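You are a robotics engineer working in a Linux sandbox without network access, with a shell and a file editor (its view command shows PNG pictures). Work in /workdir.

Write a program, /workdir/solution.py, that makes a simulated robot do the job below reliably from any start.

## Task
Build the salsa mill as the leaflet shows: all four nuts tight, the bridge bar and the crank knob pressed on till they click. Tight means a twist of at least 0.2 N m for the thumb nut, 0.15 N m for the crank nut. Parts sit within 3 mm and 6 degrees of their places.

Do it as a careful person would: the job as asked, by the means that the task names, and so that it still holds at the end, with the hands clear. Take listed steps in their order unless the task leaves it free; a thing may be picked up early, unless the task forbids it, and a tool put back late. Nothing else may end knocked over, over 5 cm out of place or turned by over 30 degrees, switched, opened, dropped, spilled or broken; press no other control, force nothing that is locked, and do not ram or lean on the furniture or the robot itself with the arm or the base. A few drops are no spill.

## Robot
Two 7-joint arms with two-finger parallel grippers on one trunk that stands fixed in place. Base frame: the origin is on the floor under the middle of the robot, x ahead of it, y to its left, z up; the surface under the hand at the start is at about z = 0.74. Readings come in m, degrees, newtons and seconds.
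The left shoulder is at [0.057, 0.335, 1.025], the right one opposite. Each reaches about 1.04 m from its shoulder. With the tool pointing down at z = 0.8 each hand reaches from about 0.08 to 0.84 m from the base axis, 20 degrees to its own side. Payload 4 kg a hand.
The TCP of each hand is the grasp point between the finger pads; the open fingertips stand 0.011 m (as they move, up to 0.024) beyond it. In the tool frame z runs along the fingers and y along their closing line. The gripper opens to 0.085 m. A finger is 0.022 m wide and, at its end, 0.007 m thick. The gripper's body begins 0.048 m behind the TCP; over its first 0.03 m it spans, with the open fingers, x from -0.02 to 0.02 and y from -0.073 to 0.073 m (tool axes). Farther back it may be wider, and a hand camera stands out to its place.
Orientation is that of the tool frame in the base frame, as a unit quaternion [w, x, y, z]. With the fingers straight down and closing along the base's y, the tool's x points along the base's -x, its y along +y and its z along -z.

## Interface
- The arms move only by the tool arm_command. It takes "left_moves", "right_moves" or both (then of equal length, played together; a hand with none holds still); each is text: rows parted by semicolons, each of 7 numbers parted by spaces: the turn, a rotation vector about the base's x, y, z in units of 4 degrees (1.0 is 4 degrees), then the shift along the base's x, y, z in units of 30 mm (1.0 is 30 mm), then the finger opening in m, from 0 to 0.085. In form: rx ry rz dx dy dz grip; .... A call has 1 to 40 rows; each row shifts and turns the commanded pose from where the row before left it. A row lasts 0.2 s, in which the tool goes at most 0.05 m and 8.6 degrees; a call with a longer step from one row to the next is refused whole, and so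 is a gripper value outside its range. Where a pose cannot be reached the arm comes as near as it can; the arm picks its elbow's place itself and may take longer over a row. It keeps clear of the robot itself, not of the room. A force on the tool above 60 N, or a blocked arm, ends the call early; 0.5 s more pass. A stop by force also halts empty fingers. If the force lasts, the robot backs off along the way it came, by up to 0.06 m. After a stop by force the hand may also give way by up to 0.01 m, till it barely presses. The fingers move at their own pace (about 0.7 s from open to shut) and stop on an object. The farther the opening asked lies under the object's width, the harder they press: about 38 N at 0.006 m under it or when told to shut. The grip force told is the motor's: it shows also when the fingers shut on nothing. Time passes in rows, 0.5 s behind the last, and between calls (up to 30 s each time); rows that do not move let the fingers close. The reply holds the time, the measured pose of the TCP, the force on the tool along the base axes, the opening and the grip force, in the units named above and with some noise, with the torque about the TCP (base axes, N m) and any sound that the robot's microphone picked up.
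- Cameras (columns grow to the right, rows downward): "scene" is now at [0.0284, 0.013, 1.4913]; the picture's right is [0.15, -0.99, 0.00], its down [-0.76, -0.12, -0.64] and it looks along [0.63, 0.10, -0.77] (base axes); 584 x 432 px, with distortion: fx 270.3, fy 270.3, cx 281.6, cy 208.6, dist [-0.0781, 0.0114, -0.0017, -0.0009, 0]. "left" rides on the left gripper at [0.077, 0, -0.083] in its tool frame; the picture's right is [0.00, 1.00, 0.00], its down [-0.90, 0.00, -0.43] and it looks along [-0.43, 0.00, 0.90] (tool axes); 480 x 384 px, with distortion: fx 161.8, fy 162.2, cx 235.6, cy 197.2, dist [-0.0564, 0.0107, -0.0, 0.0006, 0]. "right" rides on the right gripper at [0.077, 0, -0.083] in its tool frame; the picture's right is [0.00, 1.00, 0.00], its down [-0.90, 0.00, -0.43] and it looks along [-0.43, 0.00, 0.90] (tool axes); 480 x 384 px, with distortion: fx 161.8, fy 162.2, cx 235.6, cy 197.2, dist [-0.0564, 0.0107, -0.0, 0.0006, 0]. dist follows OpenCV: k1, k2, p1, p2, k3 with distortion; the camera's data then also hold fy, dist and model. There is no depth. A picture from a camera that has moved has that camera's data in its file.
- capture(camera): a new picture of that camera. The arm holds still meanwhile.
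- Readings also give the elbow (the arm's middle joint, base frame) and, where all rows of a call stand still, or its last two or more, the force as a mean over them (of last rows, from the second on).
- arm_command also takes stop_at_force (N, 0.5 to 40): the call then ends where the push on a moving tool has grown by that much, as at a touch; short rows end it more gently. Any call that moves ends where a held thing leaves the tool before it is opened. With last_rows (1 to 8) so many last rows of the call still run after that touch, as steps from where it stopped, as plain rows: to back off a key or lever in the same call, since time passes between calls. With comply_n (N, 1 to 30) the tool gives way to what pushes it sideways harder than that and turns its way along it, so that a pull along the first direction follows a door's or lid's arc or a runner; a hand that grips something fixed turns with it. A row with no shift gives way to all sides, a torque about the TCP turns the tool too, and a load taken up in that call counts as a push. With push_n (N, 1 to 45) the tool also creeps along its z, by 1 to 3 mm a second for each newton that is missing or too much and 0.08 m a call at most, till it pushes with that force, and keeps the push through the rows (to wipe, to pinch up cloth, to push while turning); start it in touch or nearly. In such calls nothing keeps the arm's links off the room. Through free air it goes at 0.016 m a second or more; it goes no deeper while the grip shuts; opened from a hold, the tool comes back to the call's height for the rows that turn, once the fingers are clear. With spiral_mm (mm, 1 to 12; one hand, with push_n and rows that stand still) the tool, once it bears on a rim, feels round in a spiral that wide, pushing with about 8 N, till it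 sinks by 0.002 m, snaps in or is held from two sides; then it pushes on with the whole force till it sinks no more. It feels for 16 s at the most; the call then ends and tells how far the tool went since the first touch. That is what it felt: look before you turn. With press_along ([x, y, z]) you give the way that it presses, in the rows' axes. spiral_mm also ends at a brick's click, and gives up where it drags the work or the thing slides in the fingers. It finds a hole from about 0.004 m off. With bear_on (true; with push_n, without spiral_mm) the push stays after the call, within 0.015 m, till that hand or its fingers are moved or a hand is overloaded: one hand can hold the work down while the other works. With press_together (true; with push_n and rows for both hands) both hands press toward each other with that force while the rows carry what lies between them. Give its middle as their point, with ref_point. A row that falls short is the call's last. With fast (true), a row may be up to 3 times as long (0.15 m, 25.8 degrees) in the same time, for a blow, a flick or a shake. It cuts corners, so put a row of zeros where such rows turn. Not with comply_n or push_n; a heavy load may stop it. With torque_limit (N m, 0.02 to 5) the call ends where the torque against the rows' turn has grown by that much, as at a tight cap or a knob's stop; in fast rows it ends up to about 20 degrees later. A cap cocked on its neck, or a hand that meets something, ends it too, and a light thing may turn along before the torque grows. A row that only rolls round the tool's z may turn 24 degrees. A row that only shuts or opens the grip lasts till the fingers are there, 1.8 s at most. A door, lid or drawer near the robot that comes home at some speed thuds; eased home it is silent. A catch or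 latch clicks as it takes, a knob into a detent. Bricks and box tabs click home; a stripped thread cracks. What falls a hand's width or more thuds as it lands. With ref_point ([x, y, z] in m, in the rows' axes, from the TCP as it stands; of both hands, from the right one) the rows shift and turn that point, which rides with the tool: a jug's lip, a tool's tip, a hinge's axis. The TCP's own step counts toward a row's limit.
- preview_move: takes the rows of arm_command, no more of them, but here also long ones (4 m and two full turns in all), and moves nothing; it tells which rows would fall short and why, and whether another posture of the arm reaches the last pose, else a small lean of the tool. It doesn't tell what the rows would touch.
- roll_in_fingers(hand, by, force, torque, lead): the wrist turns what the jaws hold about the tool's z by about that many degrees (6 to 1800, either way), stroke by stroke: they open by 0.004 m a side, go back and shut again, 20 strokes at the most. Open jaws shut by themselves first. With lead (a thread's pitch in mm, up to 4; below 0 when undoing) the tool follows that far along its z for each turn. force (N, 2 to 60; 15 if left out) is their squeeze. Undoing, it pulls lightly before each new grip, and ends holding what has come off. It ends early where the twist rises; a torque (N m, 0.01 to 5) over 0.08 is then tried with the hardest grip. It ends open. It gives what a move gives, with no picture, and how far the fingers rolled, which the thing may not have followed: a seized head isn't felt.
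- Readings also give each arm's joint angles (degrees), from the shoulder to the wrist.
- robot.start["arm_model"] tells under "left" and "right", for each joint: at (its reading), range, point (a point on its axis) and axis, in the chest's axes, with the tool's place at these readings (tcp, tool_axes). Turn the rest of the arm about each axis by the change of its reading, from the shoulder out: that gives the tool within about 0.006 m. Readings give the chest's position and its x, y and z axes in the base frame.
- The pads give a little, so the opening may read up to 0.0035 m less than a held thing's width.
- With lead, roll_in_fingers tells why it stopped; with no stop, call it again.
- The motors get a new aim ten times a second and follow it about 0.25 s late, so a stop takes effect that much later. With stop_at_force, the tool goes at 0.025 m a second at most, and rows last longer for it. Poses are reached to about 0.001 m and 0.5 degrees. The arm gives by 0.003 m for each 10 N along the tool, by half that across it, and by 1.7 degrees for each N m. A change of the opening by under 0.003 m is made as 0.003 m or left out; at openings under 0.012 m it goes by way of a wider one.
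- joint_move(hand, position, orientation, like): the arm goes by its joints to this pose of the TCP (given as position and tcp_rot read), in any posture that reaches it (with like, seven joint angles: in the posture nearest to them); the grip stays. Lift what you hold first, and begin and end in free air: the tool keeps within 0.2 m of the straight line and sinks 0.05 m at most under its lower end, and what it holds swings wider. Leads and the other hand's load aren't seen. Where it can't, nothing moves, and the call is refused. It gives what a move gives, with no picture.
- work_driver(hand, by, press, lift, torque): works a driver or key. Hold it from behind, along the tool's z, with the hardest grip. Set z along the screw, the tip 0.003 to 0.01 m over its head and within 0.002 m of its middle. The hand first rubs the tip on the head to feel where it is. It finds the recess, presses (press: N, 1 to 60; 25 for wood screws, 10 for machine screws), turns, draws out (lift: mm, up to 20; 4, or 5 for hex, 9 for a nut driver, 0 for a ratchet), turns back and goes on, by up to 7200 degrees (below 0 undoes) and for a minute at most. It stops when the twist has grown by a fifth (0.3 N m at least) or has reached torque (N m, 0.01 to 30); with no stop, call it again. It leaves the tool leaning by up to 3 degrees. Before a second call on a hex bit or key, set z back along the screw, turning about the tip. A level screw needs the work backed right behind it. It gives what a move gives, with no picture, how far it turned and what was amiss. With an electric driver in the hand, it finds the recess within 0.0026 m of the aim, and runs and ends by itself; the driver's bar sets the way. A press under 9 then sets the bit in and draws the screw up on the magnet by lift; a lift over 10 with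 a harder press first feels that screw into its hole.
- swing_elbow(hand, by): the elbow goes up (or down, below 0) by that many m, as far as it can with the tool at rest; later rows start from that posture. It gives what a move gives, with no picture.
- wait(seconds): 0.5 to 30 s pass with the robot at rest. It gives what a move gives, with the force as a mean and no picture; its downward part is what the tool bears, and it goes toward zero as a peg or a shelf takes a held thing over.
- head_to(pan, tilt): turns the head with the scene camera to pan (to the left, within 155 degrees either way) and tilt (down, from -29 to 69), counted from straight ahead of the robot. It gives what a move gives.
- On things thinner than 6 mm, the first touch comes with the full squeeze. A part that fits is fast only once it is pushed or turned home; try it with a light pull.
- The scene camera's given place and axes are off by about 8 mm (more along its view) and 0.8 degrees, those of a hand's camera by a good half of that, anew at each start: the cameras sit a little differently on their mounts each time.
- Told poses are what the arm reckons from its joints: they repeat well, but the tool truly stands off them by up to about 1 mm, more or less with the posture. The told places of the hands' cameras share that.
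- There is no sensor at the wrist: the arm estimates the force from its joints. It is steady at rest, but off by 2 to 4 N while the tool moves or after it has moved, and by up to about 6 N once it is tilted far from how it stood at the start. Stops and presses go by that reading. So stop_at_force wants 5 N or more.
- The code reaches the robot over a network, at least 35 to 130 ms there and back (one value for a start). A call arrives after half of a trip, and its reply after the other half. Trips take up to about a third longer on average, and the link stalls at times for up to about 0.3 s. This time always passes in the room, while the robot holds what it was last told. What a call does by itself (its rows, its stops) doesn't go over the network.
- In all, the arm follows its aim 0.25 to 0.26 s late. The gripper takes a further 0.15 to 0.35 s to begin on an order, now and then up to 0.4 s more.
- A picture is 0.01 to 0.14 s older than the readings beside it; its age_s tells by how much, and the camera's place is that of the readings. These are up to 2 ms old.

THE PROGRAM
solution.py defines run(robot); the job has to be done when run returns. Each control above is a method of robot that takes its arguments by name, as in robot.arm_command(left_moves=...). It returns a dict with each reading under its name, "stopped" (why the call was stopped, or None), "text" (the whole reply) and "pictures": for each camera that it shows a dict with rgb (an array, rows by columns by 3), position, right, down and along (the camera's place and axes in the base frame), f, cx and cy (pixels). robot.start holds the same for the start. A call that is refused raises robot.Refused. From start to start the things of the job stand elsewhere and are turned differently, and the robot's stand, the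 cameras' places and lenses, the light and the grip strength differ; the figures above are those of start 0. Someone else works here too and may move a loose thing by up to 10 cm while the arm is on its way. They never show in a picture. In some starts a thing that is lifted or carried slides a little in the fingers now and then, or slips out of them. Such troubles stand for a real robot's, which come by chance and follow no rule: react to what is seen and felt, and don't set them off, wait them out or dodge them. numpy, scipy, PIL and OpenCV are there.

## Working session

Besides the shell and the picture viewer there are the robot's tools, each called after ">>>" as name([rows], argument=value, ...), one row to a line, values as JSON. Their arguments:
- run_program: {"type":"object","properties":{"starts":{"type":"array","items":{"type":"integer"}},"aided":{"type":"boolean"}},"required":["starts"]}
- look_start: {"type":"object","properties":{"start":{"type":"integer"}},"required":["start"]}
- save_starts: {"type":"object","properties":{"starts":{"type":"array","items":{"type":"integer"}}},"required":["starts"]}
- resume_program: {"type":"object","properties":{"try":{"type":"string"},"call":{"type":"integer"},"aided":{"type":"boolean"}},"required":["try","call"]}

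Start 0 reads:
t: 0.0
left_position: [0.4927, 0.3011, 1.0692]
left_tcp_rot: [0.0, 0.0, 1.0, 0.0]
left_wrist_force: [0.0, 0.0, 0.0]
left_torque: [0.0, 0.0, 0.0]
left_gripper_width: 0.0853
left_gripper_force: 0.1
left_joint angles: [-30.0, 24.6, -52.1, 80.7, 19.3, 83.9, 158.5]
left_elbow: [0.2038, 0.4219, 1.409]
right_position: [0.4493, -0.099, 1.0895]
right_tcp_rot: [0.0, 0.0, 1.0, 0.0]
right_wrist_force: [0.0, 0.0, 0.0]
right_torque: [0.0, 0.0, 0.0]
right_gripper_width: 0.0853
right_gripper_force: 0.2
right_joint angles: [15.6, 21.0, -22.9, 74.2, 8.1, 86.3, 142.3]
right_elbow: [0.2051, -0.296, 1.4178]
chest position: [-0.0, 0.0, 1.025]
chest axes: [[1.0, -0.0002, 0.0], [0.0002, 1.0, 0.0], [0.0, 0.0, 1.0]]
head pan, tilt: [8.8, 50.2]
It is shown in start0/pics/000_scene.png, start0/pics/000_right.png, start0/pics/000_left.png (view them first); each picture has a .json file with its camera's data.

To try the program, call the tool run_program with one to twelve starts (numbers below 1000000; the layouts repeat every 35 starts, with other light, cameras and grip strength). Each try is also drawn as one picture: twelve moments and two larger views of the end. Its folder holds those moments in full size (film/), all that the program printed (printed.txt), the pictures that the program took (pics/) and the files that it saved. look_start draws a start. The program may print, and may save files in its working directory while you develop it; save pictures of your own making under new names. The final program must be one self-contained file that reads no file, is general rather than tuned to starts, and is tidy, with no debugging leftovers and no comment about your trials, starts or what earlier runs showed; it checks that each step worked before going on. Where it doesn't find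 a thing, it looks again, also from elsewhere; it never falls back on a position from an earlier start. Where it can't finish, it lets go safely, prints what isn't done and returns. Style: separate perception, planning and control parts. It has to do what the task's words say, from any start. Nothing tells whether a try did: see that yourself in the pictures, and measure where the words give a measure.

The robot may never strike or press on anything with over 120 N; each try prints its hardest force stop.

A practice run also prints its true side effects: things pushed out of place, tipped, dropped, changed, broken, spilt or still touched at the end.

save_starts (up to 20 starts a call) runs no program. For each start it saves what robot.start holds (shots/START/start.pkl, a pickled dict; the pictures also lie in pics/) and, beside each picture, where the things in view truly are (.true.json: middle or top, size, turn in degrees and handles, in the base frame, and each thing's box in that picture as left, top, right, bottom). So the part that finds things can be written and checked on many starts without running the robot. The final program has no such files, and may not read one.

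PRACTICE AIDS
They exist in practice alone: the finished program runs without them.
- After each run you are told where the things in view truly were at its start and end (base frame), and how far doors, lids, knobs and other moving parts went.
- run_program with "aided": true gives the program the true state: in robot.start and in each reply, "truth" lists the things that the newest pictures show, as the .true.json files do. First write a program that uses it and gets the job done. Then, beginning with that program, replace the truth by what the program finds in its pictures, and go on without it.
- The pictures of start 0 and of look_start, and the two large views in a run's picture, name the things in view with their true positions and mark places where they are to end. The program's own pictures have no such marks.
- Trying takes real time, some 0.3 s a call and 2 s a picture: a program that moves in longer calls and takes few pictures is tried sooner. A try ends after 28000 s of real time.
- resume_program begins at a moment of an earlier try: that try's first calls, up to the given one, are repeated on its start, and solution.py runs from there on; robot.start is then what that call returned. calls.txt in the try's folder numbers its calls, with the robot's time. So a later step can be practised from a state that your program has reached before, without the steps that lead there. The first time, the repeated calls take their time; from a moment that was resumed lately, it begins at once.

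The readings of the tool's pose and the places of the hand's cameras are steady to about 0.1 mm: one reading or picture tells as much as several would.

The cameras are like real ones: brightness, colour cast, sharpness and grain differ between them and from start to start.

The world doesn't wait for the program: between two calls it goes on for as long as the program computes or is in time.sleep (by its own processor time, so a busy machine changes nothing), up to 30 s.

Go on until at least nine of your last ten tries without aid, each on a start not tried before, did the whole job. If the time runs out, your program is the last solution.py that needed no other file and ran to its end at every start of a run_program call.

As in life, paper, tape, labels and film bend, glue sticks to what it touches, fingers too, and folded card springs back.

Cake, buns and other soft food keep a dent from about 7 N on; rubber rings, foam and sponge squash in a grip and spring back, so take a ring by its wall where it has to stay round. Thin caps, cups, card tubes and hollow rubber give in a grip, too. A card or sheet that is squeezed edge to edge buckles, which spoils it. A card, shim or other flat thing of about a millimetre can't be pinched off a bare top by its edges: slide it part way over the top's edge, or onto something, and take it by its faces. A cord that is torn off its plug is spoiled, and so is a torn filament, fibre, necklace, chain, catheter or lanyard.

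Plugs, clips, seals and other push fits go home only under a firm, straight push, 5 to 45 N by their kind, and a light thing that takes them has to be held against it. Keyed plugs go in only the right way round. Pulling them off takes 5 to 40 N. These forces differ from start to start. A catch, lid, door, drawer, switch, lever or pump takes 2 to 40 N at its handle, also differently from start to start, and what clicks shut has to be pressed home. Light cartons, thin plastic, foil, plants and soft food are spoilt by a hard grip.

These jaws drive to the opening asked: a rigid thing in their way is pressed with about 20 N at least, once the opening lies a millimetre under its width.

```bash
cd /workdir; ls -laR . | head -50; cat start0/pics/*.json; nproc; free -g; python3 -V; pip list 2>/dev/null
```

```text
.:
total 16
drwxr-xr-x  4 agent agent 4096 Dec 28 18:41 .
drwxr-xr-x 22 root  root  4096 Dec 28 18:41 ..
drwxr-xr-x  2 agent agent 4096 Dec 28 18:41 pics
drwxr-xr-x  3 agent agent 4096 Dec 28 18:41 start0

./pics:
total 8
drwxr-xr-x 2 agent agent 4096 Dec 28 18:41 .
drwxr-xr-x 4 agent agent 4096 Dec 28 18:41 ..

./start0:
total 12
drwxr-xr-x 3 agent agent 4096 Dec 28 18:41 .
drwxr-xr-x 4 agent agent 4096 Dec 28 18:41 ..
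drwxr-xr-x 2 agent agent 4096 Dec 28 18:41 pics

./start0/pics:
total 968
drwxr-xr-x 2 agent agent   4096 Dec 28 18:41 .
drwxr-xr-x 3 agent agent   4096 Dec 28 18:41 ..
-rw-r--r-- 1 agent agent    273 Jan  1  1970 000_left.json
-rw-r--r-- 1 agent agent 302876 Jan  1  1970 000_left.png
-rw-r--r-- 1 agent agent    272 Jan  1  1970 000_right.json
-rw-r--r-- 1 agent agent 250351 Jan  1  1970 000_right.png
-rw-r--r-- 1 agent agent    277 Jan  1  1970 000_scene.json
-rw-r--r-- 1 agent agent 411672 Jan  1  1970 000_scene.png
{"position": [0.4157, 0.2998, 1.1519], "right": [-0.0005, 1.0, -0.0021], "down": [0.9023, 0.0013, 0.4312], "along": [0.4312, -0.0017, -0.9023], "f": 161.8, "cx": 235.6, "cy": 197.2, "fy": 162.2, "dist": [-0.0564, 0.0107, -0.0, 0.0006, 0], "model": "radial", "age_s": 0.071}{"position": [0.3725, -0.0987, 1.173], "right": [0.0005, 1.0, -0.0013], "down": [0.9025, 0.0001, 0.4306], "along": [0.4306, -0.0013, -0.9025], "f": 161.8, "cx": 235.6, "cy": 197.2, "fy": 162.2, "dist": [-0.0564, 0.0107, -0.0, 0.0006, 0], "model": "radial", "age_s": 0.064}{"position": [0.0284, 0.013, 1.4913], "right": [0.1525, -0.9883, 0.0], "down": [-0.7592, -0.1171, -0.6402], "along": [0.6327, 0.0976, -0.7682], "f": 270.3, "cx": 281.6, "cy": 208.6, "fy": 270.3, "dist": [-0.0781, 0.0114, -0.0017, -0.0009, 0], "model": "radial", "age_s": 0.071}2
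               total        used        free      shared  buff/cache   available
Mem:               3           0           3           0           0           3
Swap:              0           0           0
Python 3.13.15
```

View /workdir/start0/pics/000_scene.png

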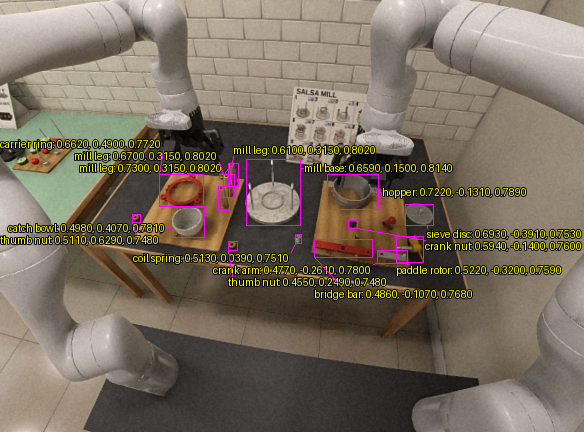

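View /workdir/start0/pics/000_right.png

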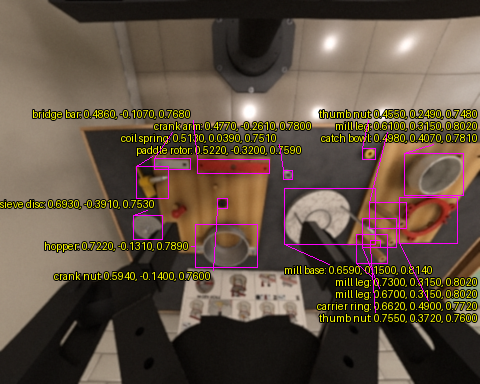

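View /workdir/start0/pics/000_left.png

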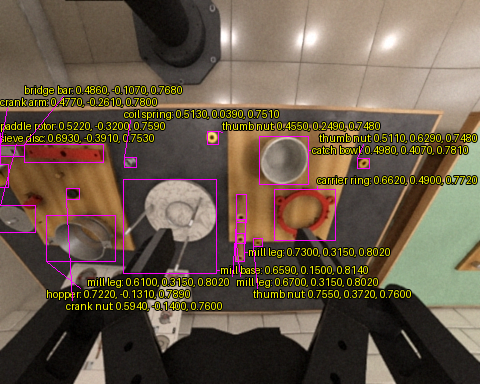

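>>> save_starts(starts=[0,1,2,3,4,5,6,7,8,9,10,11,12,13,14,15,16,17,18,19])

```text
shots/0: start.pkl, pics/000_scene.true.json, pics/000_right.true.json, pics/000_left.true.json
shots/1: start.pkl, pics/000_scene.true.json, pics/000_right.true.json, pics/000_left.true.json
shots/2: start.pkl, pics/000_scene.true.json, pics/000_right.true.json, pics/000_left.true.json
shots/3: start.pkl, pics/000_scene.true.json, pics/000_right.true.json, pics/000_left.true.json
shots/4: start.pkl, pics/000_scene.true.json, pics/000_right.true.json, pics/000_left.true.json
shots/5: start.pkl, pics/000_scene.true.json, pics/000_right.true.json, pics/000_left.true.json
shots/6: start.pkl, pics/000_scene.true.json, pics/000_right.true.json, pics/000_left.true.json
shots/7: start.pkl, pics/000_scene.true.json, pics/000_right.true.json, pics/000_left.true.json
shots/8: start.pkl, pics/000_scene.true.json, pics/000_right.true.json, pics/000_left.true.json
shots/9: start.pkl, pics/000_scene.true.json, pics/000_right.true.json, pics/000_left.true.json
shots/10: start.pkl, pics/000_scene.true.json, pics/000_right.true.json, pics/000_left.true.json
shots/11: start.pkl, pics/000_scene.true.json, pics/000_right.true.json, pics/000_left.true.json
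shots/12: start.pkl, pics/000_scene.true.json, pics/000_right.true.json, pics/000_left.true.json
shots/13: start.pkl, pics/000_scene.true.json, pics/000_right.true.json, pics/000_left.true.json
shots/14: start.pkl, pics/000_scene.true.json, pics/000_right.true.json, pics/000_left.true.json
shots/15: start.pkl, pics/000_scene.true.json, pics/000_right.true.json, pics/000_left.true.json
shots/16: start.pkl, pics/000_scene.true.json, pics/000_right.true.json, pics/000_left.true.json
shots/17: start.pkl, pics/000_scene.true.json, pics/000_right.true.json, pics/000_left.true.json
shots/18: start.pkl, pics/000_scene.true.json, pics/000_right.true.json, pics/000_left.true.json
shots/19: start.pkl, pics/000_scene.true.json, pics/000_right.true.json, pics/000_left.true.json
```

>>> look_start(start=1)

```text
t: 0.0
left_position: [0.499, 0.2147, 1.0435]
left_tcp_rot: [0.0, 0.0, 1.0, 0.0]
left_wrist_force: [0.0, 0.0, 0.0]
left_torque: [0.0, 0.0, 0.0]
left_gripper_width: 0.0853
left_gripper_force: 0.1
left_joint angles: [-10.0, 24.8, -37.9, 80.8, 15.2, 79.5, 151.9]
left_elbow: [0.2289, 0.366, 1.4081]
right_position: [0.5222, -0.1511, 0.9904]
right_tcp_rot: [-0.001, 0.001, 1.0, 0.0]
right_wrist_force: [0.0, 0.0, 0.0]
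right_torque: [0.0, 0.0, 0.0]
right_gripper_width: 0.0853
right_gripper_force: 0.0
right_joint angles: [-0.1, 32.4, -35.9, 79.1, 19.0, 74.6, 143.3]
right_elbow: [0.2829, -0.337, 1.382]
chest position: [0.0001, 0.0001, 1.0247]
chest axes: [[1.0, -0.0002, 0.0], [0.0002, 1.0, 0.0], [0.0, 0.0, 1.0]]
head pan, tilt: [7.4, 50.8]
pictures: runs/002_start1/pics/000_scene.png, runs/002_start1/pics/000_right.png, runs/002_start1/pics/000_left.png
```

```bash
cd /workdir; ls -R shots/0; python3 -c "
import json,pickle
for c in ['scene','left','right']:
    d=json.load(open(f'shots/0/pics/000_{c}.true.json'))
    print(c)
    for t in (d if isinstance(d,list) else d.items()): print('  ',t)
s=pickle.load(open('shots/0/start.pkl','rb'))
for k,v in s.items():
    if k=='pictures':
        for c,p in v.items(): print(c,{a:(b.shape if hasattr(b,'shape') and b.ndim>1 else b) for a,b in p.items()})
    else: print(k,':',v)
"; python3 -c "
import numpy, scipy, cv2, PIL; print(numpy.__version__, scipy.__version__, cv2.__version__, PIL.__version__)
import importlib
for m in ['matplotlib','skimage','sklearn','torch','numba','mujoco']:
    try: importlib.import_module(m); print(m,'ok')
    except Exception as e: print(m,'no')
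"; which gcc g++ cc
```

```text
shots/0:
pics
start.pkl

shots/0/pics:
000_left.json
000_left.png
000_left.true.json
000_right.json
000_right.png
000_right.true.json
000_scene.json
000_scene.png
000_scene.true.json
scene
   ('time_s', 0.0)
   ('things', [{'name': 'mill base', 'centre': [0.659, 0.15, 0.814], 'size': [0.2, 0.2, 0.148], 'yaw': -81.0, 'tilt': 0, 'foot_top_z': [0.74, 0.888], 'box': [246, 159, 300, 225]}, {'name': 'catch bowl', 'centre': [0.498, 0.407, 0.781], 'size': [0.1, 0.1, 0.058], 'yaw': 179.0, 'tilt': 0, 'foot_top_z': [0.752, 0.81], 'box': [171, 207, 204, 237]}, {'name': 'mill leg', 'centre': [0.73, 0.315, 0.802], 'size': [0.022, 0.022, 0.1], 'yaw': -90.0, 'tilt': 0, 'foot_top_z': [0.752, 0.852], 'box': [228, 163, 238, 186]}, {'name': 'mill leg', 'centre': [0.67, 0.315, 0.802], 'size': [0.022, 0.022, 0.1], 'yaw': -90.0, 'tilt': 0, 'foot_top_z': [0.752, 0.852], 'box': [223, 174, 234, 197]}, {'name': 'mill leg', 'centre': [0.61, 0.315, 0.802], 'size': [0.022, 0.022, 0.1], 'yaw': -90.0, 'tilt': 0, 'foot_top_z': [0.752, 0.852], 'box': [218, 186, 229, 210]}, {'name': 'carrier ring', 'centre': [0.662, 0.49, 0.772], 'size': [0.165, 0.163, 0.016], 'yaw': -90.0, 'tilt': 0, 'foot_top_z': [0.764, 0.78], 'box': [159, 174, 203, 206]}, {'name': 'hopper', 'centre': [0.722, -0.131, 0.789], 'size': [0.18, 0.134, 0.074], 'yaw': -93.0, 'tilt': 0, 'foot_top_z': [0.752, 0.826], 'box': [327, 174, 378, 209]}, {'name': 'sieve disc', 'centre': [0.693, -0.391, 0.753], 'size': [0.099, 0.099, 0.026], 'yaw': 162.0, 'tilt': 0, 'foot_top_z': [0.74, 0.766], 'box': [405, 204, 433, 225]}, {'name': 'paddle rotor', 'centre': [0.522, -0.32, 0.759], 'size': [0.09, 0.026, 0.086], 'yaw': -166.0, 'tilt': 80, 'foot_top_z': [0.739, 0.78], 'box': [396, 236, 423, 262]}, {'name': 'coil spring', 'centre':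 [0.513, 0.039, 0.751], 'size': [0.02, 0.02, 0.022], 'yaw': -46.0, 'tilt': 0, 'foot_top_z': [0.74, 0.762], 'box': [295, 234, 301, 243]}, {'name': 'crank arm', 'centre': [0.477, -0.261, 0.78], 'size': [0.086, 0.022, 0.032], 'yaw': -93.0, 'tilt': 0, 'foot_top_z': [0.764, 0.796], 'box': [377, 250, 407, 263]}, {'name': 'thumb nut', 'centre': [0.511, 0.629, 0.748], 'size': [0.026, 0.026, 0.016], 'yaw': -29.0, 'tilt': 0, 'foot_top_z': [0.74, 0.756], 'box': [132, 214, 140, 222]}, {'name': 'thumb nut', 'centre': [0.755, 0.372, 0.76], 'size': [0.026, 0.026, 0.016], 'yaw': 117.0, 'tilt': 0, 'foot_top_z': [0.752, 0.768]}, {'name': 'thumb nut', 'centre': [0.455, 0.249, 0.748], 'size': [0.026, 0.026, 0.016], 'yaw': 69.0, 'tilt': 0, 'foot_top_z': [0.74, 0.756], 'box': [228, 241, 237, 250]}, {'name': 'bridge bar', 'centre': [0.486, -0.107, 0.768], 'size': [0.18, 0.026, 0.008], 'yaw': -93.0, 'tilt': 0, 'foot_top_z': [0.764, 0.772], 'box': [314, 239, 372, 257]}, {'name': 'crank nut', 'centre': [0.594, -0.14, 0.76], 'size': [0.028, 0.028, 0.016], 'yaw': -38.0, 'tilt': 0, 'foot_top_z': [0.752, 0.768], 'box': [348, 220, 357, 228]}])
left
   ('time_s', 0.0)
   ('things', [{'name': 'mill base', 'centre': [0.659, 0.15, 0.814], 'size': [0.2, 0.2, 0.148], 'yaw': -81.0, 'tilt': 0, 'foot_top_z': [0.74, 0.888], 'box': [123, 179, 216, 273]}, {'name': 'catch bowl', 'centre': [0.498, 0.407, 0.781], 'size': [0.1, 0.1, 0.058], 'yaw': 179.0, 'tilt': 0, 'foot_top_z': [0.752, 0.81], 'box': [259, 136, 308, 184]}, {'name': 'mill leg', 'centre': [0.73, 0.315, 0.802], 'size': [0.022, 0.022, 0.1], 'yaw': -90.0, 'tilt': 0, 'foot_top_z': [0.752, 0.852], 'box': [235, 233, 244, 261]}, {'name': 'mill leg', 'centre': [0.67, 0.315, 0.802], 'size': [0.022, 0.022, 0.1], 'yaw': -90.0, 'tilt': 0, 'foot_top_z': [0.752, 0.852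], 'box': [236, 219, 245, 243]}, {'name': 'mill leg', 'centre': [0.61, 0.315, 0.802], 'size': [0.022, 0.022, 0.1], 'yaw': -90.0, 'tilt': 0, 'foot_top_z': [0.752, 0.852], 'box': [236, 194, 246, 222]}, {'name': 'carrier ring', 'centre': [0.662, 0.49, 0.772], 'size': [0.165, 0.163, 0.016], 'yaw': -90.0, 'tilt': 0, 'foot_top_z': [0.764, 0.78], 'box': [274, 189, 335, 240]}, {'name': 'hopper', 'centre': [0.722, -0.131, 0.789], 'size': [0.18, 0.134, 0.074], 'yaw': -93.0, 'tilt': 0, 'foot_top_z': [0.752, 0.826], 'box': [46, 215, 115, 261]}, {'name': 'sieve disc', 'centre': [0.693, -0.391, 0.753], 'size': [0.099, 0.099, 0.026], 'yaw': 162.0, 'tilt': 0, 'foot_top_z': [0.74, 0.766], 'box': [-2, 205, 35, 232]}, {'name': 'paddle rotor', 'centre': [0.522, -0.32, 0.759], 'size': [0.09, 0.026, 0.086], 'yaw': -166.0, 'tilt': 80, 'foot_top_z': [0.739, 0.78], 'box': [-9, 164, 8, 187]}, {'name': 'coil spring', 'centre': [0.513, 0.039, 0.751], 'size': [0.02, 0.02, 0.022], 'yaw': -46.0, 'tilt': 0, 'foot_top_z': [0.74, 0.762], 'box': [124, 157, 136, 167]}, {'name': 'crank arm', 'centre': [0.477, -0.261, 0.78], 'size': [0.086, 0.022, 0.032], 'yaw': -93.0, 'tilt': 0, 'foot_top_z': [0.764, 0.796], 'box': [-9, 145, 24, 156]}, {'name': 'thumb nut', 'centre': [0.511, 0.629, 0.748], 'size': [0.026, 0.026, 0.016], 'yaw': -29.0, 'tilt': 0, 'foot_top_z': [0.74, 0.756], 'box': [357, 158, 369, 168]}, {'name': 'thumb nut', 'centre': [0.755, 0.372, 0.76], 'size': [0.026, 0.026, 0.016], 'yaw': 117.0, 'tilt': 0, 'foot_top_z': [0.752, 0.768], 'box': [253, 238, 262, 246]}, {'name': 'thumb nut', 'centre': [0.455, 0.249, 0.748], 'size': [0.026, 0.026, 0.016], 'yaw': 69.0, 'tilt': 0, 'foot_top_z': [0.74, 0.756], 'box': [207, 131, 218, 144]}, {'name': 'bridge bar', 'centre': [0.486, -0.107, 0.768], 'size': [0.18, 0.026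, 0.008], 'yaw': -93.0, 'tilt': 0, 'foot_top_z': [0.764, 0.772], 'box': [24, 144, 103, 162]}, {'name': 'crank nut', 'centre': [0.594, -0.14, 0.76], 'size': [0.028, 0.028, 0.016], 'yaw': -38.0, 'tilt': 0, 'foot_top_z': [0.752, 0.768], 'box': [66, 188, 79, 199]}])
right
   ('time_s', 0.0)
   ('things', [{'name': 'mill base', 'centre': [0.659, 0.15, 0.814], 'size': [0.2, 0.2, 0.148], 'yaw': -81.0, 'tilt': 0, 'foot_top_z': [0.74, 0.888], 'box': [284, 188, 375, 244]}, {'name': 'catch bowl', 'centre': [0.498, 0.407, 0.781], 'size': [0.1, 0.1, 0.058], 'yaw': 179.0, 'tilt': 0, 'foot_top_z': [0.752, 0.81], 'box': [404, 153, 463, 195]}, {'name': 'mill leg', 'centre': [0.73, 0.315, 0.802], 'size': [0.022, 0.022, 0.1], 'yaw': -90.0, 'tilt': 0, 'foot_top_z': [0.752, 0.852], 'box': [356, 234, 387, 263]}, {'name': 'mill leg', 'centre': [0.67, 0.315, 0.802], 'size': [0.022, 0.022, 0.1], 'yaw': -90.0, 'tilt': 0, 'foot_top_z': [0.752, 0.852], 'box': [362, 218, 396, 247]}, {'name': 'mill leg', 'centre': [0.61, 0.315, 0.802], 'size': [0.022, 0.022, 0.1], 'yaw': -90.0, 'tilt': 0, 'foot_top_z': [0.752, 0.852], 'box': [369, 202, 406, 228]}, {'name': 'carrier ring', 'centre': [0.662, 0.49, 0.772], 'size': [0.165, 0.163, 0.016], 'yaw': -90.0, 'tilt': 0, 'foot_top_z': [0.764, 0.78], 'box': [399, 197, 457, 243]}, {'name': 'hopper', 'centre': [0.722, -0.131, 0.789], 'size': [0.18, 0.134, 0.074], 'yaw': -93.0, 'tilt': 0, 'foot_top_z': [0.752, 0.826], 'box': [195, 224, 257, 267]}, {'name': 'sieve disc', 'centre': [0.693, -0.391, 0.753], 'size': [0.099, 0.099, 0.026], 'yaw': 162.0, 'tilt': 0, 'foot_top_z': [0.74, 0.766], 'box': [133, 215, 162, 239]}, {'name': 'paddle rotor', 'centre': [0.522, -0.32, 0.759], 'size': [0.09, 0.026, 0.086], 'yaw': -166.0, 'tilt': 80, 'foot_top_z': [0.739, 0.78], 'box': [136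, 166, 168, 198]}, {'name': 'coil spring', 'centre': [0.513, 0.039, 0.751], 'size': [0.02, 0.02, 0.022], 'yaw': -46.0, 'tilt': 0, 'foot_top_z': [0.74, 0.762], 'box': [283, 170, 292, 179]}, {'name': 'crank arm', 'centre': [0.477, -0.261, 0.78], 'size': [0.086, 0.022, 0.032], 'yaw': -93.0, 'tilt': 0, 'foot_top_z': [0.764, 0.796], 'box': [154, 158, 190, 169]}, {'name': 'thumb nut', 'centre': [0.511, 0.629, 0.748], 'size': [0.026, 0.026, 0.016], 'yaw': -29.0, 'tilt': 0, 'foot_top_z': [0.74, 0.756]}, {'name': 'thumb nut', 'centre': [0.755, 0.372, 0.76], 'size': [0.026, 0.026, 0.016], 'yaw': 117.0, 'tilt': 0, 'foot_top_z': [0.752, 0.768], 'box': [370, 240, 380, 247]}, {'name': 'thumb nut', 'centre': [0.455, 0.249, 0.748], 'size': [0.026, 0.026, 0.016], 'yaw': 69.0, 'tilt': 0, 'foot_top_z': [0.74, 0.756], 'box': [362, 148, 375, 159]}, {'name': 'bridge bar', 'centre': [0.486, -0.107, 0.768], 'size': [0.18, 0.026, 0.008], 'yaw': -93.0, 'tilt': 0, 'foot_top_z': [0.764, 0.772], 'box': [197, 159, 269, 173]}, {'name': 'crank nut', 'centre': [0.594, -0.14, 0.76], 'size': [0.028, 0.028, 0.016], 'yaw': -38.0, 'tilt': 0, 'foot_top_z': [0.752, 0.768], 'box': [217, 198, 227, 208]}])
stopped : None
text : t: 0.0
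left_position: [0.4927, 0.3011, 1.0692]
left_tcp_rot: [0.0, 0.0, 1.0, 0.0]
left_wrist_force: [0.0, 0.0, 0.0]
left_torque: [0.0, 0.0, 0.0]
left_gripper_width: 0.0853
left_gripper_force: 0.1
left_joint angles: [-30.0, 24.6, -52.1, 80.7, 19.3, 83.9, 158.5]
left_elbow: [0.2038, 0.4219, 1.409]
right_position: [0.4493, -0.099, 1.0895]
right_tcp_rot: [0.0, 0.0, 1.0, 0.0]
right_wrist_force: [0.0, 0.0, 0.0]
right_torque: [0.0, 0.0, 0.0]
right_gripper_width: 0.0853
right_gripper_force: 0.2
right_joint angles: [15.6, 21.0, -22.9, 74.2, 8.1, 86.3, 142.3]
right_elbow: [0.2051, -0.296, 1.4178]
chest position: [-0.0, 0.0, 1.025]
chest axes: [[1.0, -0.0002, 0.0], [0.0002, 1.0, 0.0], [0.0, 0.0, 1.0]]
head pan, tilt: [8.8, 50.2]
t : 0.0
left_position : [0.4927, 0.3011, 1.0692]
left_tcp_rot : [0.0, 0.0, 1.0, 0.0]
left_wrist_force : [0.0, 0.0, 0.0]
left_torque : [0.0, 0.0, 0.0]
left_gripper_width : 0.0853
left_gripper_force : 0.1
left_joint angles : [-30.0, 24.6, -52.1, 80.7, 19.3, 83.9, 158.5]
left_elbow : [0.2038, 0.4219, 1.409]
right_position : [0.4493, -0.099, 1.0895]
right_tcp_rot : [0.0, 0.0, 1.0, 0.0]
right_wrist_force : [0.0, 0.0, 0.0]
right_torque : [0.0, 0.0, 0.0]
right_gripper_width : 0.0853
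right_gripper_force : 0.2
right_joint angles : [15.6, 21.0, -22.9, 74.2, 8.1, 86.3, 142.3]
right_elbow : [0.2051, -0.296, 1.4178]
chest position : [-0.0, 0.0, 1.025]
chest axes : [[1.0, -0.0002, 0.0], [0.0002, 1.0, 0.0], [0.0, 0.0, 1.0]]
head pan, tilt : [8.8, 50.2]
scene {'position': array([0.0284, 0.013 , 1.4913]), 'right': array([ 0.1525, -0.9883,  0.    ]), 'down': array([-0.7592, -0.1171, -0.6402]), 'along': array([ 0.6327,  0.0976, -0.7682]), 'f': 270.3, 'cx': 281.6, 'cy': 208.6, 'fy': 270.3, 'dist': array([-0.0781,  0.0114, -0.0017, -0.0009,  0.    ]), 'model': 'radial', 'age_s': 0.071, 'rgb': (432, 584, 3)}
right {'position': array([ 0.3725, -0.0987,  1.173 ]), 'right': array([ 5.0e-04,  1.0e+00, -1.3e-03]), 'down': array([9.025e-01, 1.000e-04, 4.306e-01]), 'along': array([ 0.4306, -0.0013, -0.9025]), 'f': 161.8, 'cx': 235.6, 'cy': 197.2, 'fy': 162.2, 'dist': array([-0.0564,  0.0107, -0.    ,  0.0006,  0.    ]), 'model': 'radial', 'age_s': 0.064, 'rgb': (384, 480, 3)}
left {'position': array([0.4157, 0.2998, 1.1519]), 'right': array([-5.0e-04,  1.0e+00, -2.1e-03]), 'down': array([0.9023, 0.0013, 0.4312]), 'along': array([ 0.4312, -0.0017, -0.9023]), 'f': 161.8, 'cx': 235.6, 'cy': 197.2, 'fy': 162.2, 'dist': array([-0.0564,  0.0107, -0.    ,  0.0006,  0.    ]), 'model': 'radial', 'age_s': 0.071, 'rgb': (384, 480, 3)}
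arm_model : {'left': {'at': [-29.96, 24.59, -52.07, 80.65, 19.26, 83.94, 158.46], 'range': [[-175.0, 175.0], [-126.0, 126.0], [-175.0, 175.0], [2.0, 145.0], [-175.0, 175.0], [-117.0, 117.0], [-175.0, 175.0]], 'point': [[0.06, 0.33, -0.1284], [0.0573, 0.3347, 0.0], [0.13, 0.3839, 0.1913], [0.2038, 0.4219, 0.3847], [0.3946, 0.3402, 0.365], [0.4926, 0.3013, 0.3539], [0.4926, 0.3011, 0.1864]], 'axis': [[0.0, 0.0, -1.0], [-0.4994, 0.8664, 0.0], [0.3605, 0.2078, 0.9093], [0.3144, 0.8908, -0.3282], [0.9251, -0.365, -0.1047], [0.367, 0.9302, -0.0002], [0.0007, -0.0005, -1.0]], 'slides': [False, False, False, False, False, False, False], 'tcp': [0.4927, 0.301, 0.0444], 'tool_axes': [[-1.0, -0.0001, -0.0007], [-0.0001, 1.0, -0.0005], [0.0007, -0.0005, -1.0]]}, 'right': {'at': [15.59, 21.04, -22.9, 74.24, 8.05, 86.28, 142.33], 'range': [[-175.0, 175.0], [-126.0, 126.0], [-175.0, 175.0], [2.0, 145.0], [-175.0, 175.0], [-117.0, 117.0], [-175.0, 175.0]], 'point': [[0.06, -0.33, -0.1284], [0.0614, -0.3352, 0.0], [0.1359, -0.321, 0.1964], [0.2049, -0.2957, 0.3936], [0.3658, -0.1636, 0.381], [0.4494, -0.0989, 0.3741], [0.4493, -0.0988, 0.2067]], 'axis': [[0.0, 0.0, 1.0], [-0.2688, 0.9632, 0.0], [-0.3458, -0.0965, -0.9333], [-0.5974, 0.7897, 0.1397], [-0.7903, -0.6093, 0.0648], [-0.6106, 0.7919, -0.0001], [-0.0001, 0.0, 1.0]], 'slides': [False, False, False, False, False, False, False], 'tcp': [0.4493, -0.0988, 0.0646], 'tool_axes': [[-1.0, 0.0007, -0.0001], [0.0007, 1.0, 0.0], [0.0001, 0.0, -1.0]]}}
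2.3.5 1.16.1 4.12.0 12.3.0
matplotlib no
skimage no
sklearn no
torch no
numba no
mujoco okwhich: no gcc in (/usr/local/sbin:/usr/local/bin:/usr/sbin:/usr/bin:/sbin:/bin)
which: no g++ in (/usr/local/sbin:/usr/local/bin:/usr/sbin:/usr/bin:/sbin:/bin)
which: no cc in (/usr/local/sbin:/usr/local/bin:/usr/sbin:/usr/bin:/sbin:/bin)
```

View /workdir/shots/0/pics/000_scene.png

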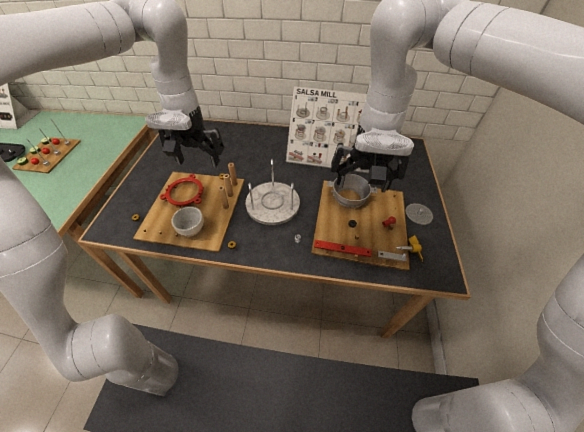

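View /workdir/runs/002_start1/pics/000_scene.png

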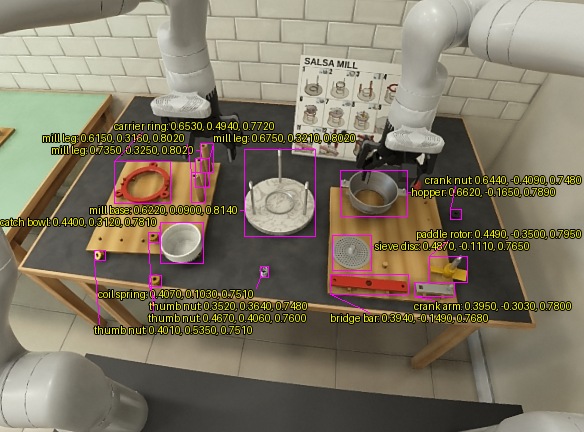

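```bash
cd /workdir; mkdir -p tools view; cat > tools/mont.py <<'EOF'
import sys, cv2, numpy as np
def mont(files, out, cols=2, scale=1.0, crop=None, labels=True):
    ims=[]
    for f in files:
        im=cv2.imread(f) if isinstance(f,str) else f
        if crop: im=im[crop[1]:crop[3],crop[0]:crop[2]]
        im=cv2.resize(im,None,fx=scale,fy=scale,interpolation=cv2.INTER_CUBIC)
        if labels and isinstance(f,str): cv2.putText(im,f[-34:],(4,14),0,0.45,(0,255,255),1)
        ims.append(im)
    h=max(i.shape[0] for i in ims); w=max(i.shape[1] for i in ims)
    rows=(len(ims)+cols-1)//cols
    M=np.zeros((rows*h,cols*w,3),np.uint8)
    for k,i in enumerate(ims):
        M[k//cols*h:k//cols*h+i.shape[0],k%cols*w:k%cols*w+i.shape[1]]=i
    cv2.imwrite(out,M)
if __name__=='__main__':
    import argparse
    a=argparse.ArgumentParser(); a.add_argument('out'); a.add_argument('files',nargs='+'); a.add_argument('-c',type=int,default=2); a.add_argument('-s',type=float,default=1); a.add_argument('--crop',type=int,nargs=4)
    a=a.parse_args(); mont(a.files,a.out,a.c,a.s,a.crop)
EOF
python3 tools/mont.py view/m.png shots/{2,3,4,5,6,7}/pics/000_scene.png -c 2 -s 1.6 --crop 10 40 574 340
python3 - <<'EOF'
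import json,glob
for s in range(20):
    d={}
    for c in ['scene','left','right']:
        for t in json.load(open(f'/workdir/shots/{s}/pics/000_{c}.true.json'))['things']:
            d[(t['name'],tuple(t['centre']))]=t
    print(s, ' | '.join(f"{t['name'].split()[-1] if t['name']!='crank nut' else 'cnut'} {t['centre'][0]:.2f},{t['centre'][1]:.2f},{t['foot_top_z'][0]-0.74:.3f}"+(f" T{t['tilt']}" if t['tilt'] else '') for t in d.values()))
EOF
```

```text
0 base 0.66,0.15,0.000 | bowl 0.50,0.41,0.012 | leg 0.73,0.32,0.012 | leg 0.67,0.32,0.012 | leg 0.61,0.32,0.012 | ring 0.66,0.49,0.024 | hopper 0.72,-0.13,0.012 | disc 0.69,-0.39,0.000 | rotor 0.52,-0.32,-0.001 T80 | spring 0.51,0.04,0.000 | arm 0.48,-0.26,0.024 | nut 0.51,0.63,0.000 | nut 0.76,0.37,0.012 | nut 0.46,0.25,0.000 | bar 0.49,-0.11,0.024 | cnut 0.59,-0.14,0.012
1 base 0.62,0.09,0.000 | bowl 0.44,0.31,0.012 | leg 0.73,0.33,0.012 | leg 0.68,0.32,0.012 | leg 0.61,0.32,0.012 | ring 0.65,0.49,0.024 | hopper 0.66,-0.17,0.012 | disc 0.49,-0.11,0.012 | rotor 0.45,-0.35,0.012 | spring 0.41,0.10,0.000 | arm 0.40,-0.30,0.024 | nut 0.35,0.36,0.000 | nut 0.47,0.41,0.012 | nut 0.40,0.54,-0.006 T43 | bar 0.39,-0.15,0.024 | cnut 0.64,-0.41,0.000
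2 base 0.44,0.09,0.000 | bowl 0.40,0.36,0.012 | leg 0.69,0.28,0.012 | leg 0.63,0.28,0.012 | leg 0.57,0.29,0.012 | ring 0.64,0.46,0.024 | hopper 0.65,-0.04,-0.008 T10 | disc 0.46,-0.37,-0.001 T12 | rotor 0.54,-0.26,0.012 | spring 0.73,-0.32,0.000 | arm 0.39,-0.30,0.024 | nut 0.36,0.52,0.000 | nut 0.55,0.59,0.000 | nut 0.51,0.44,0.012 | bar 0.39,-0.15,0.024 | cnut 0.49,-0.10,0.012
3 base 0.59,0.01,0.000 | bowl 0.51,0.25,0.012 | leg 0.74,0.20,0.012 | leg 0.68,0.20,0.012 | leg 0.62,0.21,0.012 | ring 0.69,0.38,0.024 | hopper 0.54,-0.28,0.012 | disc 0.40,-0.01,0.000 | rotor 0.47,-0.43,0.012 | spring 0.73,-0.28,0.000 | arm 0.38,-0.39,0.024 | nut 0.52,0.51,0.000 | nut 0.54,0.40,0.012 | nut 0.35,0.22,0.000 | bar 0.39,-0.23,0.024 | cnut 0.71,-0.47,0.000
4 base 0.53,0.14,0.000 | bowl 0.38,0.41,0.012 | leg 0.65,0.30,0.012 | leg 0.60,0.32,0.012 | leg 0.54,0.34,0.012 | ring 0.65,0.49,0.024 | hopper 0.57,-0.12,0.012 | disc 0.42,-0.07,0.012 | rotor 0.51,-0.38,-0.015 T101 | spring 0.41,-0.27,0.012 | arm 0.33,-0.26,0.024 | nut 0.57,0.39,0.012 | nut 0.65,0.35,0.012 | nut 0.47,0.49,0.012 | bar 0.33,-0.10,0.024 | cnut 0.37,-0.22,0.012
5 base 0.56,0.15,0.000 | bowl 0.47,0.42,0.012 | leg 0.76,0.41,0.012 | leg 0.70,0.39,0.012 | leg 0.64,0.37,0.012 | ring 0.64,0.56,0.024 | hopper 0.62,-0.11,0.012 | disc 0.47,-0.07,0.012 | rotor 0.44,-0.38,-0.001 T90 | spring 0.42,0.08,0.000 | arm 0.39,-0.27,0.024 | nut 0.35,0.54,0.000 | nut 0.37,0.24,0.000 | nut 0.36,0.60,0.000 | bar 0.38,-0.11,0.024 | cnut 0.50,-0.23,0.012
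6 base 0.57,0.15,0.000 | bowl 0.55,0.34,0.012 | leg 0.78,0.39,0.012 | leg 0.72,0.38,0.012 | leg 0.67,0.36,0.012 | ring 0.67,0.54,0.024 | hopper 0.64,-0.09,0.012 | disc 0.49,-0.02,0.012 | rotor 0.63,-0.34,0.000 | spring 0.41,0.20,0.000 | arm 0.40,-0.23,0.024 | nut 0.53,0.59,0.012 | nut 0.55,0.51,0.012 | nut 0.47,0.55,0.012 | bar 0.40,-0.08,0.024 | cnut 0.46,-0.19,0.012
7 base 0.62,0.10,0.000 | bowl 0.48,0.29,0.012 | leg 0.73,0.27,0.012 | leg 0.67,0.27,0.012 | leg 0.61,0.27,0.012 | ring 0.66,0.44,0.024 | hopper 0.66,-0.16,0.012 | disc 0.45,0.08,0.000 | rotor 0.58,-0.36,0.012 | spring 0.52,-0.26,0.012 | arm 0.44,-0.34,0.024 | nut 0.57,0.57,0.000 | nut 0.52,0.50,0.012 | nut 0.42,0.19,0.000 | bar 0.44,-0.18,0.024 | cnut 0.73,-0.30,0.012
8 base 0.54,0.14,0.000 | bowl 0.46,0.37,0.012 | leg 0.66,0.34,0.012 | leg 0.60,0.35,0.012 | leg 0.54,0.35,0.012 | ring 0.61,0.53,0.024 | hopper 0.64,-0.09,0.012 | disc 0.49,-0.04,0.012 | rotor 0.65,-0.33,0.000 | spring 0.36,-0.02,0.000 | arm 0.40,-0.23,0.024 | nut 0.43,0.50,0.012 | nut 0.37,0.56,0.012 | nut 0.70,0.40,0.012 | bar 0.40,-0.08,0.024 | cnut 0.42,-0.32,0.000
9 base 0.55,0.09,0.000 | bowl 0.39,0.28,0.012 | leg 0.66,0.27,0.012 | leg 0.60,0.27,0.012 | leg 0.54,0.27,0.012 | ring 0.58,0.45,0.024 | hopper 0.56,-0.16,0.012 | disc 0.34,0.06,0.000 | rotor 0.43,-0.33,0.012 | spring 0.69,-0.30,0.000 | arm 0.35,-0.28,0.024 | nut 0.34,0.60,0.000 | nut 0.44,0.58,0.000 | nut 0.41,0.52,0.012 | bar 0.35,-0.13,0.024 | cnut 0.40,-0.07,0.012
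10 base 0.53,0.04,0.000 | bowl 0.49,0.27,0.012 | leg 0.72,0.20,0.012 | leg 0.66,0.21,0.012 | leg 0.60,0.22,0.012 | ring 0.68,0.38,0.024 | hopper 0.67,-0.21,0.012 | disc 0.52,-0.16,0.012 | rotor 0.54,-0.40,0.012 | spring 0.35,-0.29,0.000 | arm 0.43,-0.35,0.024 | nut 0.35,0.20,0.000 | nut 0.55,0.36,0.012 | nut 0.44,0.49,0.000 | bar 0.43,-0.20,0.024 | cnut 0.73,-0.43,0.000
11 base 0.54,0.10,0.000 | bowl 0.35,0.24,0.012 | leg 0.64,0.27,0.012 | leg 0.58,0.27,0.012 | leg 0.52,0.26,0.012 | ring 0.55,0.44,0.024 | hopper 0.61,-0.10,0.012 | disc 0.44,-0.09,0.012 | rotor 0.43,-0.28,0.012 | spring 0.43,-0.34,0.012 | arm 0.34,-0.28,0.024 | nut 0.31,0.45,-0.007 T56 | nut 0.42,0.49,0.012 | nut 0.31,0.38,-0.004 T24 | bar 0.34,-0.13,0.024 | cnut 0.50,-0.36,-0.007 T42
12 base 0.73,0.10,0.000 | bowl 0.51,0.16,0.000 | leg 0.78,0.27,0.012 | leg 0.72,0.27,0.012 | leg 0.66,0.27,0.012 | ring 0.71,0.44,0.024 | hopper 0.76,-0.15,0.012 | disc 0.63,-0.09,0.012 | rotor 0.63,-0.41,0.000 | spring 0.68,-0.33,0.012 | arm 0.51,-0.26,0.024 | nut 0.48,0.57,0.000 | nut 0.56,0.40,0.012 | nut 0.72,0.33,0.012 | bar 0.53,-0.11,0.024 | cnut 0.80,-0.36,0.012
13 base 0.70,0.04,0.000 | bowl 0.54,0.29,0.012 | leg 0.81,0.21,0.012 | leg 0.75,0.22,0.012 | leg 0.69,0.23,0.012 | ring 0.77,0.40,0.024 | hopper 0.74,-0.19,0.012 | disc 0.49,0.08,0.000 | rotor 0.76,-0.34,0.012 | spring 0.45,-0.26,0.000 | arm 0.50,-0.33,0.024 | nut 0.65,0.39,0.012 | nut 0.64,0.54,-0.006 T90 | nut 0.59,0.37,0.012 | bar 0.50,-0.18,0.024 | knob 0.78,-0.42,-0.006 T84
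14 base 0.64,-0.00,0.000 | bowl 0.54,0.27,0.012 | leg 0.76,0.18,0.012 | leg 0.70,0.19,0.012 | leg 0.65,0.21,0.012 | ring 0.74,0.36,0.024 | hopper 0.70,-0.20,0.012 | disc 0.54,-0.19,0.012 | rotor 0.53,-0.44,0.012 | spring 0.43,-0.10,0.000 | arm 0.45,-0.38,0.024 | nut 0.57,0.45,0.012 | nut 0.62,0.35,0.012 | nut 0.48,0.10,0.000 | bar 0.45,-0.23,0.024 | cnut 0.63,-0.49,0.000
15 base 0.59,-0.04,0.000 | bowl 0.40,0.00,0.000 | leg 0.73,0.13,0.012 | leg 0.67,0.14,0.012 | leg 0.61,0.15,0.012 | ring 0.70,0.32,0.024 | hopper 0.67,-0.28,0.012 | disc 0.53,-0.23,0.012 | rotor 0.52,-0.54,0.000 | spring 0.40,-0.10,0.000 | arm 0.42,-0.42,0.024 | nut 0.42,0.22,-0.007 T43 | nut 0.60,0.43,0.012 | nut 0.55,0.35,0.012 | bar 0.43,-0.27,0.024 | cnut 0.61,-0.40,0.012
16 base 0.49,0.06,0.000 | bowl 0.50,0.27,0.012 | leg 0.79,0.21,0.012 | leg 0.72,0.22,0.012 | leg 0.67,0.22,0.012 | ring 0.72,0.39,0.024 | hopper 0.70,-0.21,0.012 | disc 0.75,0.05,0.000 | rotor 0.57,-0.43,0.000 | spring 0.65,-0.45,0.000 | arm 0.46,-0.33,0.024 | nut 0.75,0.27,0.012 | nut 0.52,0.55,0.000 | nut 0.60,0.21,0.012 | bar 0.46,-0.17,0.024 | cnut 0.77,-0.40,-0.008 T47
17 base 0.64,0.10,0.000 | bowl 0.44,0.26,0.012 | leg 0.74,0.25,0.012 | leg 0.68,0.26,0.012 | leg 0.62,0.27,0.012 | ring 0.69,0.43,0.024 | hopper 0.69,-0.14,0.012 | disc 0.54,-0.09,0.012 | rotor 0.63,-0.26,0.012 | spring 0.40,-0.19,0.000 | arm 0.45,-0.28,0.024 | nut 0.56,0.44,0.012 | nut 0.48,0.13,0.000 | nut 0.56,0.53,0.012 | bar 0.45,-0.13,0.024 | cnut 0.54,-0.24,0.012
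18 base 0.61,-0.00,0.000 | bowl 0.48,0.23,0.012 | leg 0.76,0.20,0.012 | leg 0.70,0.20,0.012 | leg 0.64,0.20,0.012 | ring 0.69,0.38,0.024 | hopper 0.72,-0.28,0.012 | disc 0.54,-0.19,0.012 | rotor 0.71,-0.46,-0.001 T14 | spring 0.59,-0.48,0.000 | arm 0.45,-0.38,0.024 | nut 0.52,0.50,0.000 | nut 0.69,0.24,0.012 | nut 0.47,0.04,0.000 | bar 0.45,-0.23,0.024 | cnut 0.40,-0.41,0.000
19 base 0.58,0.10,0.000 | bowl 0.44,0.31,0.012 | leg 0.68,0.29,0.012 | leg 0.62,0.29,0.012 | leg 0.56,0.29,0.012 | ring 0.60,0.46,0.024 | hopper 0.61,-0.24,0.012 | disc 0.51,-0.09,0.012 | rotor 0.45,-0.30,0.012 | spring 0.66,-0.05,0.012 | arm 0.40,-0.28,0.024 | nut 0.36,0.25,0.000 | nut 0.45,0.44,0.012 | nut 0.74,0.35,0.000 | bar 0.41,-0.12,0.024 | cnut 0.67,-0.41,0.000
```

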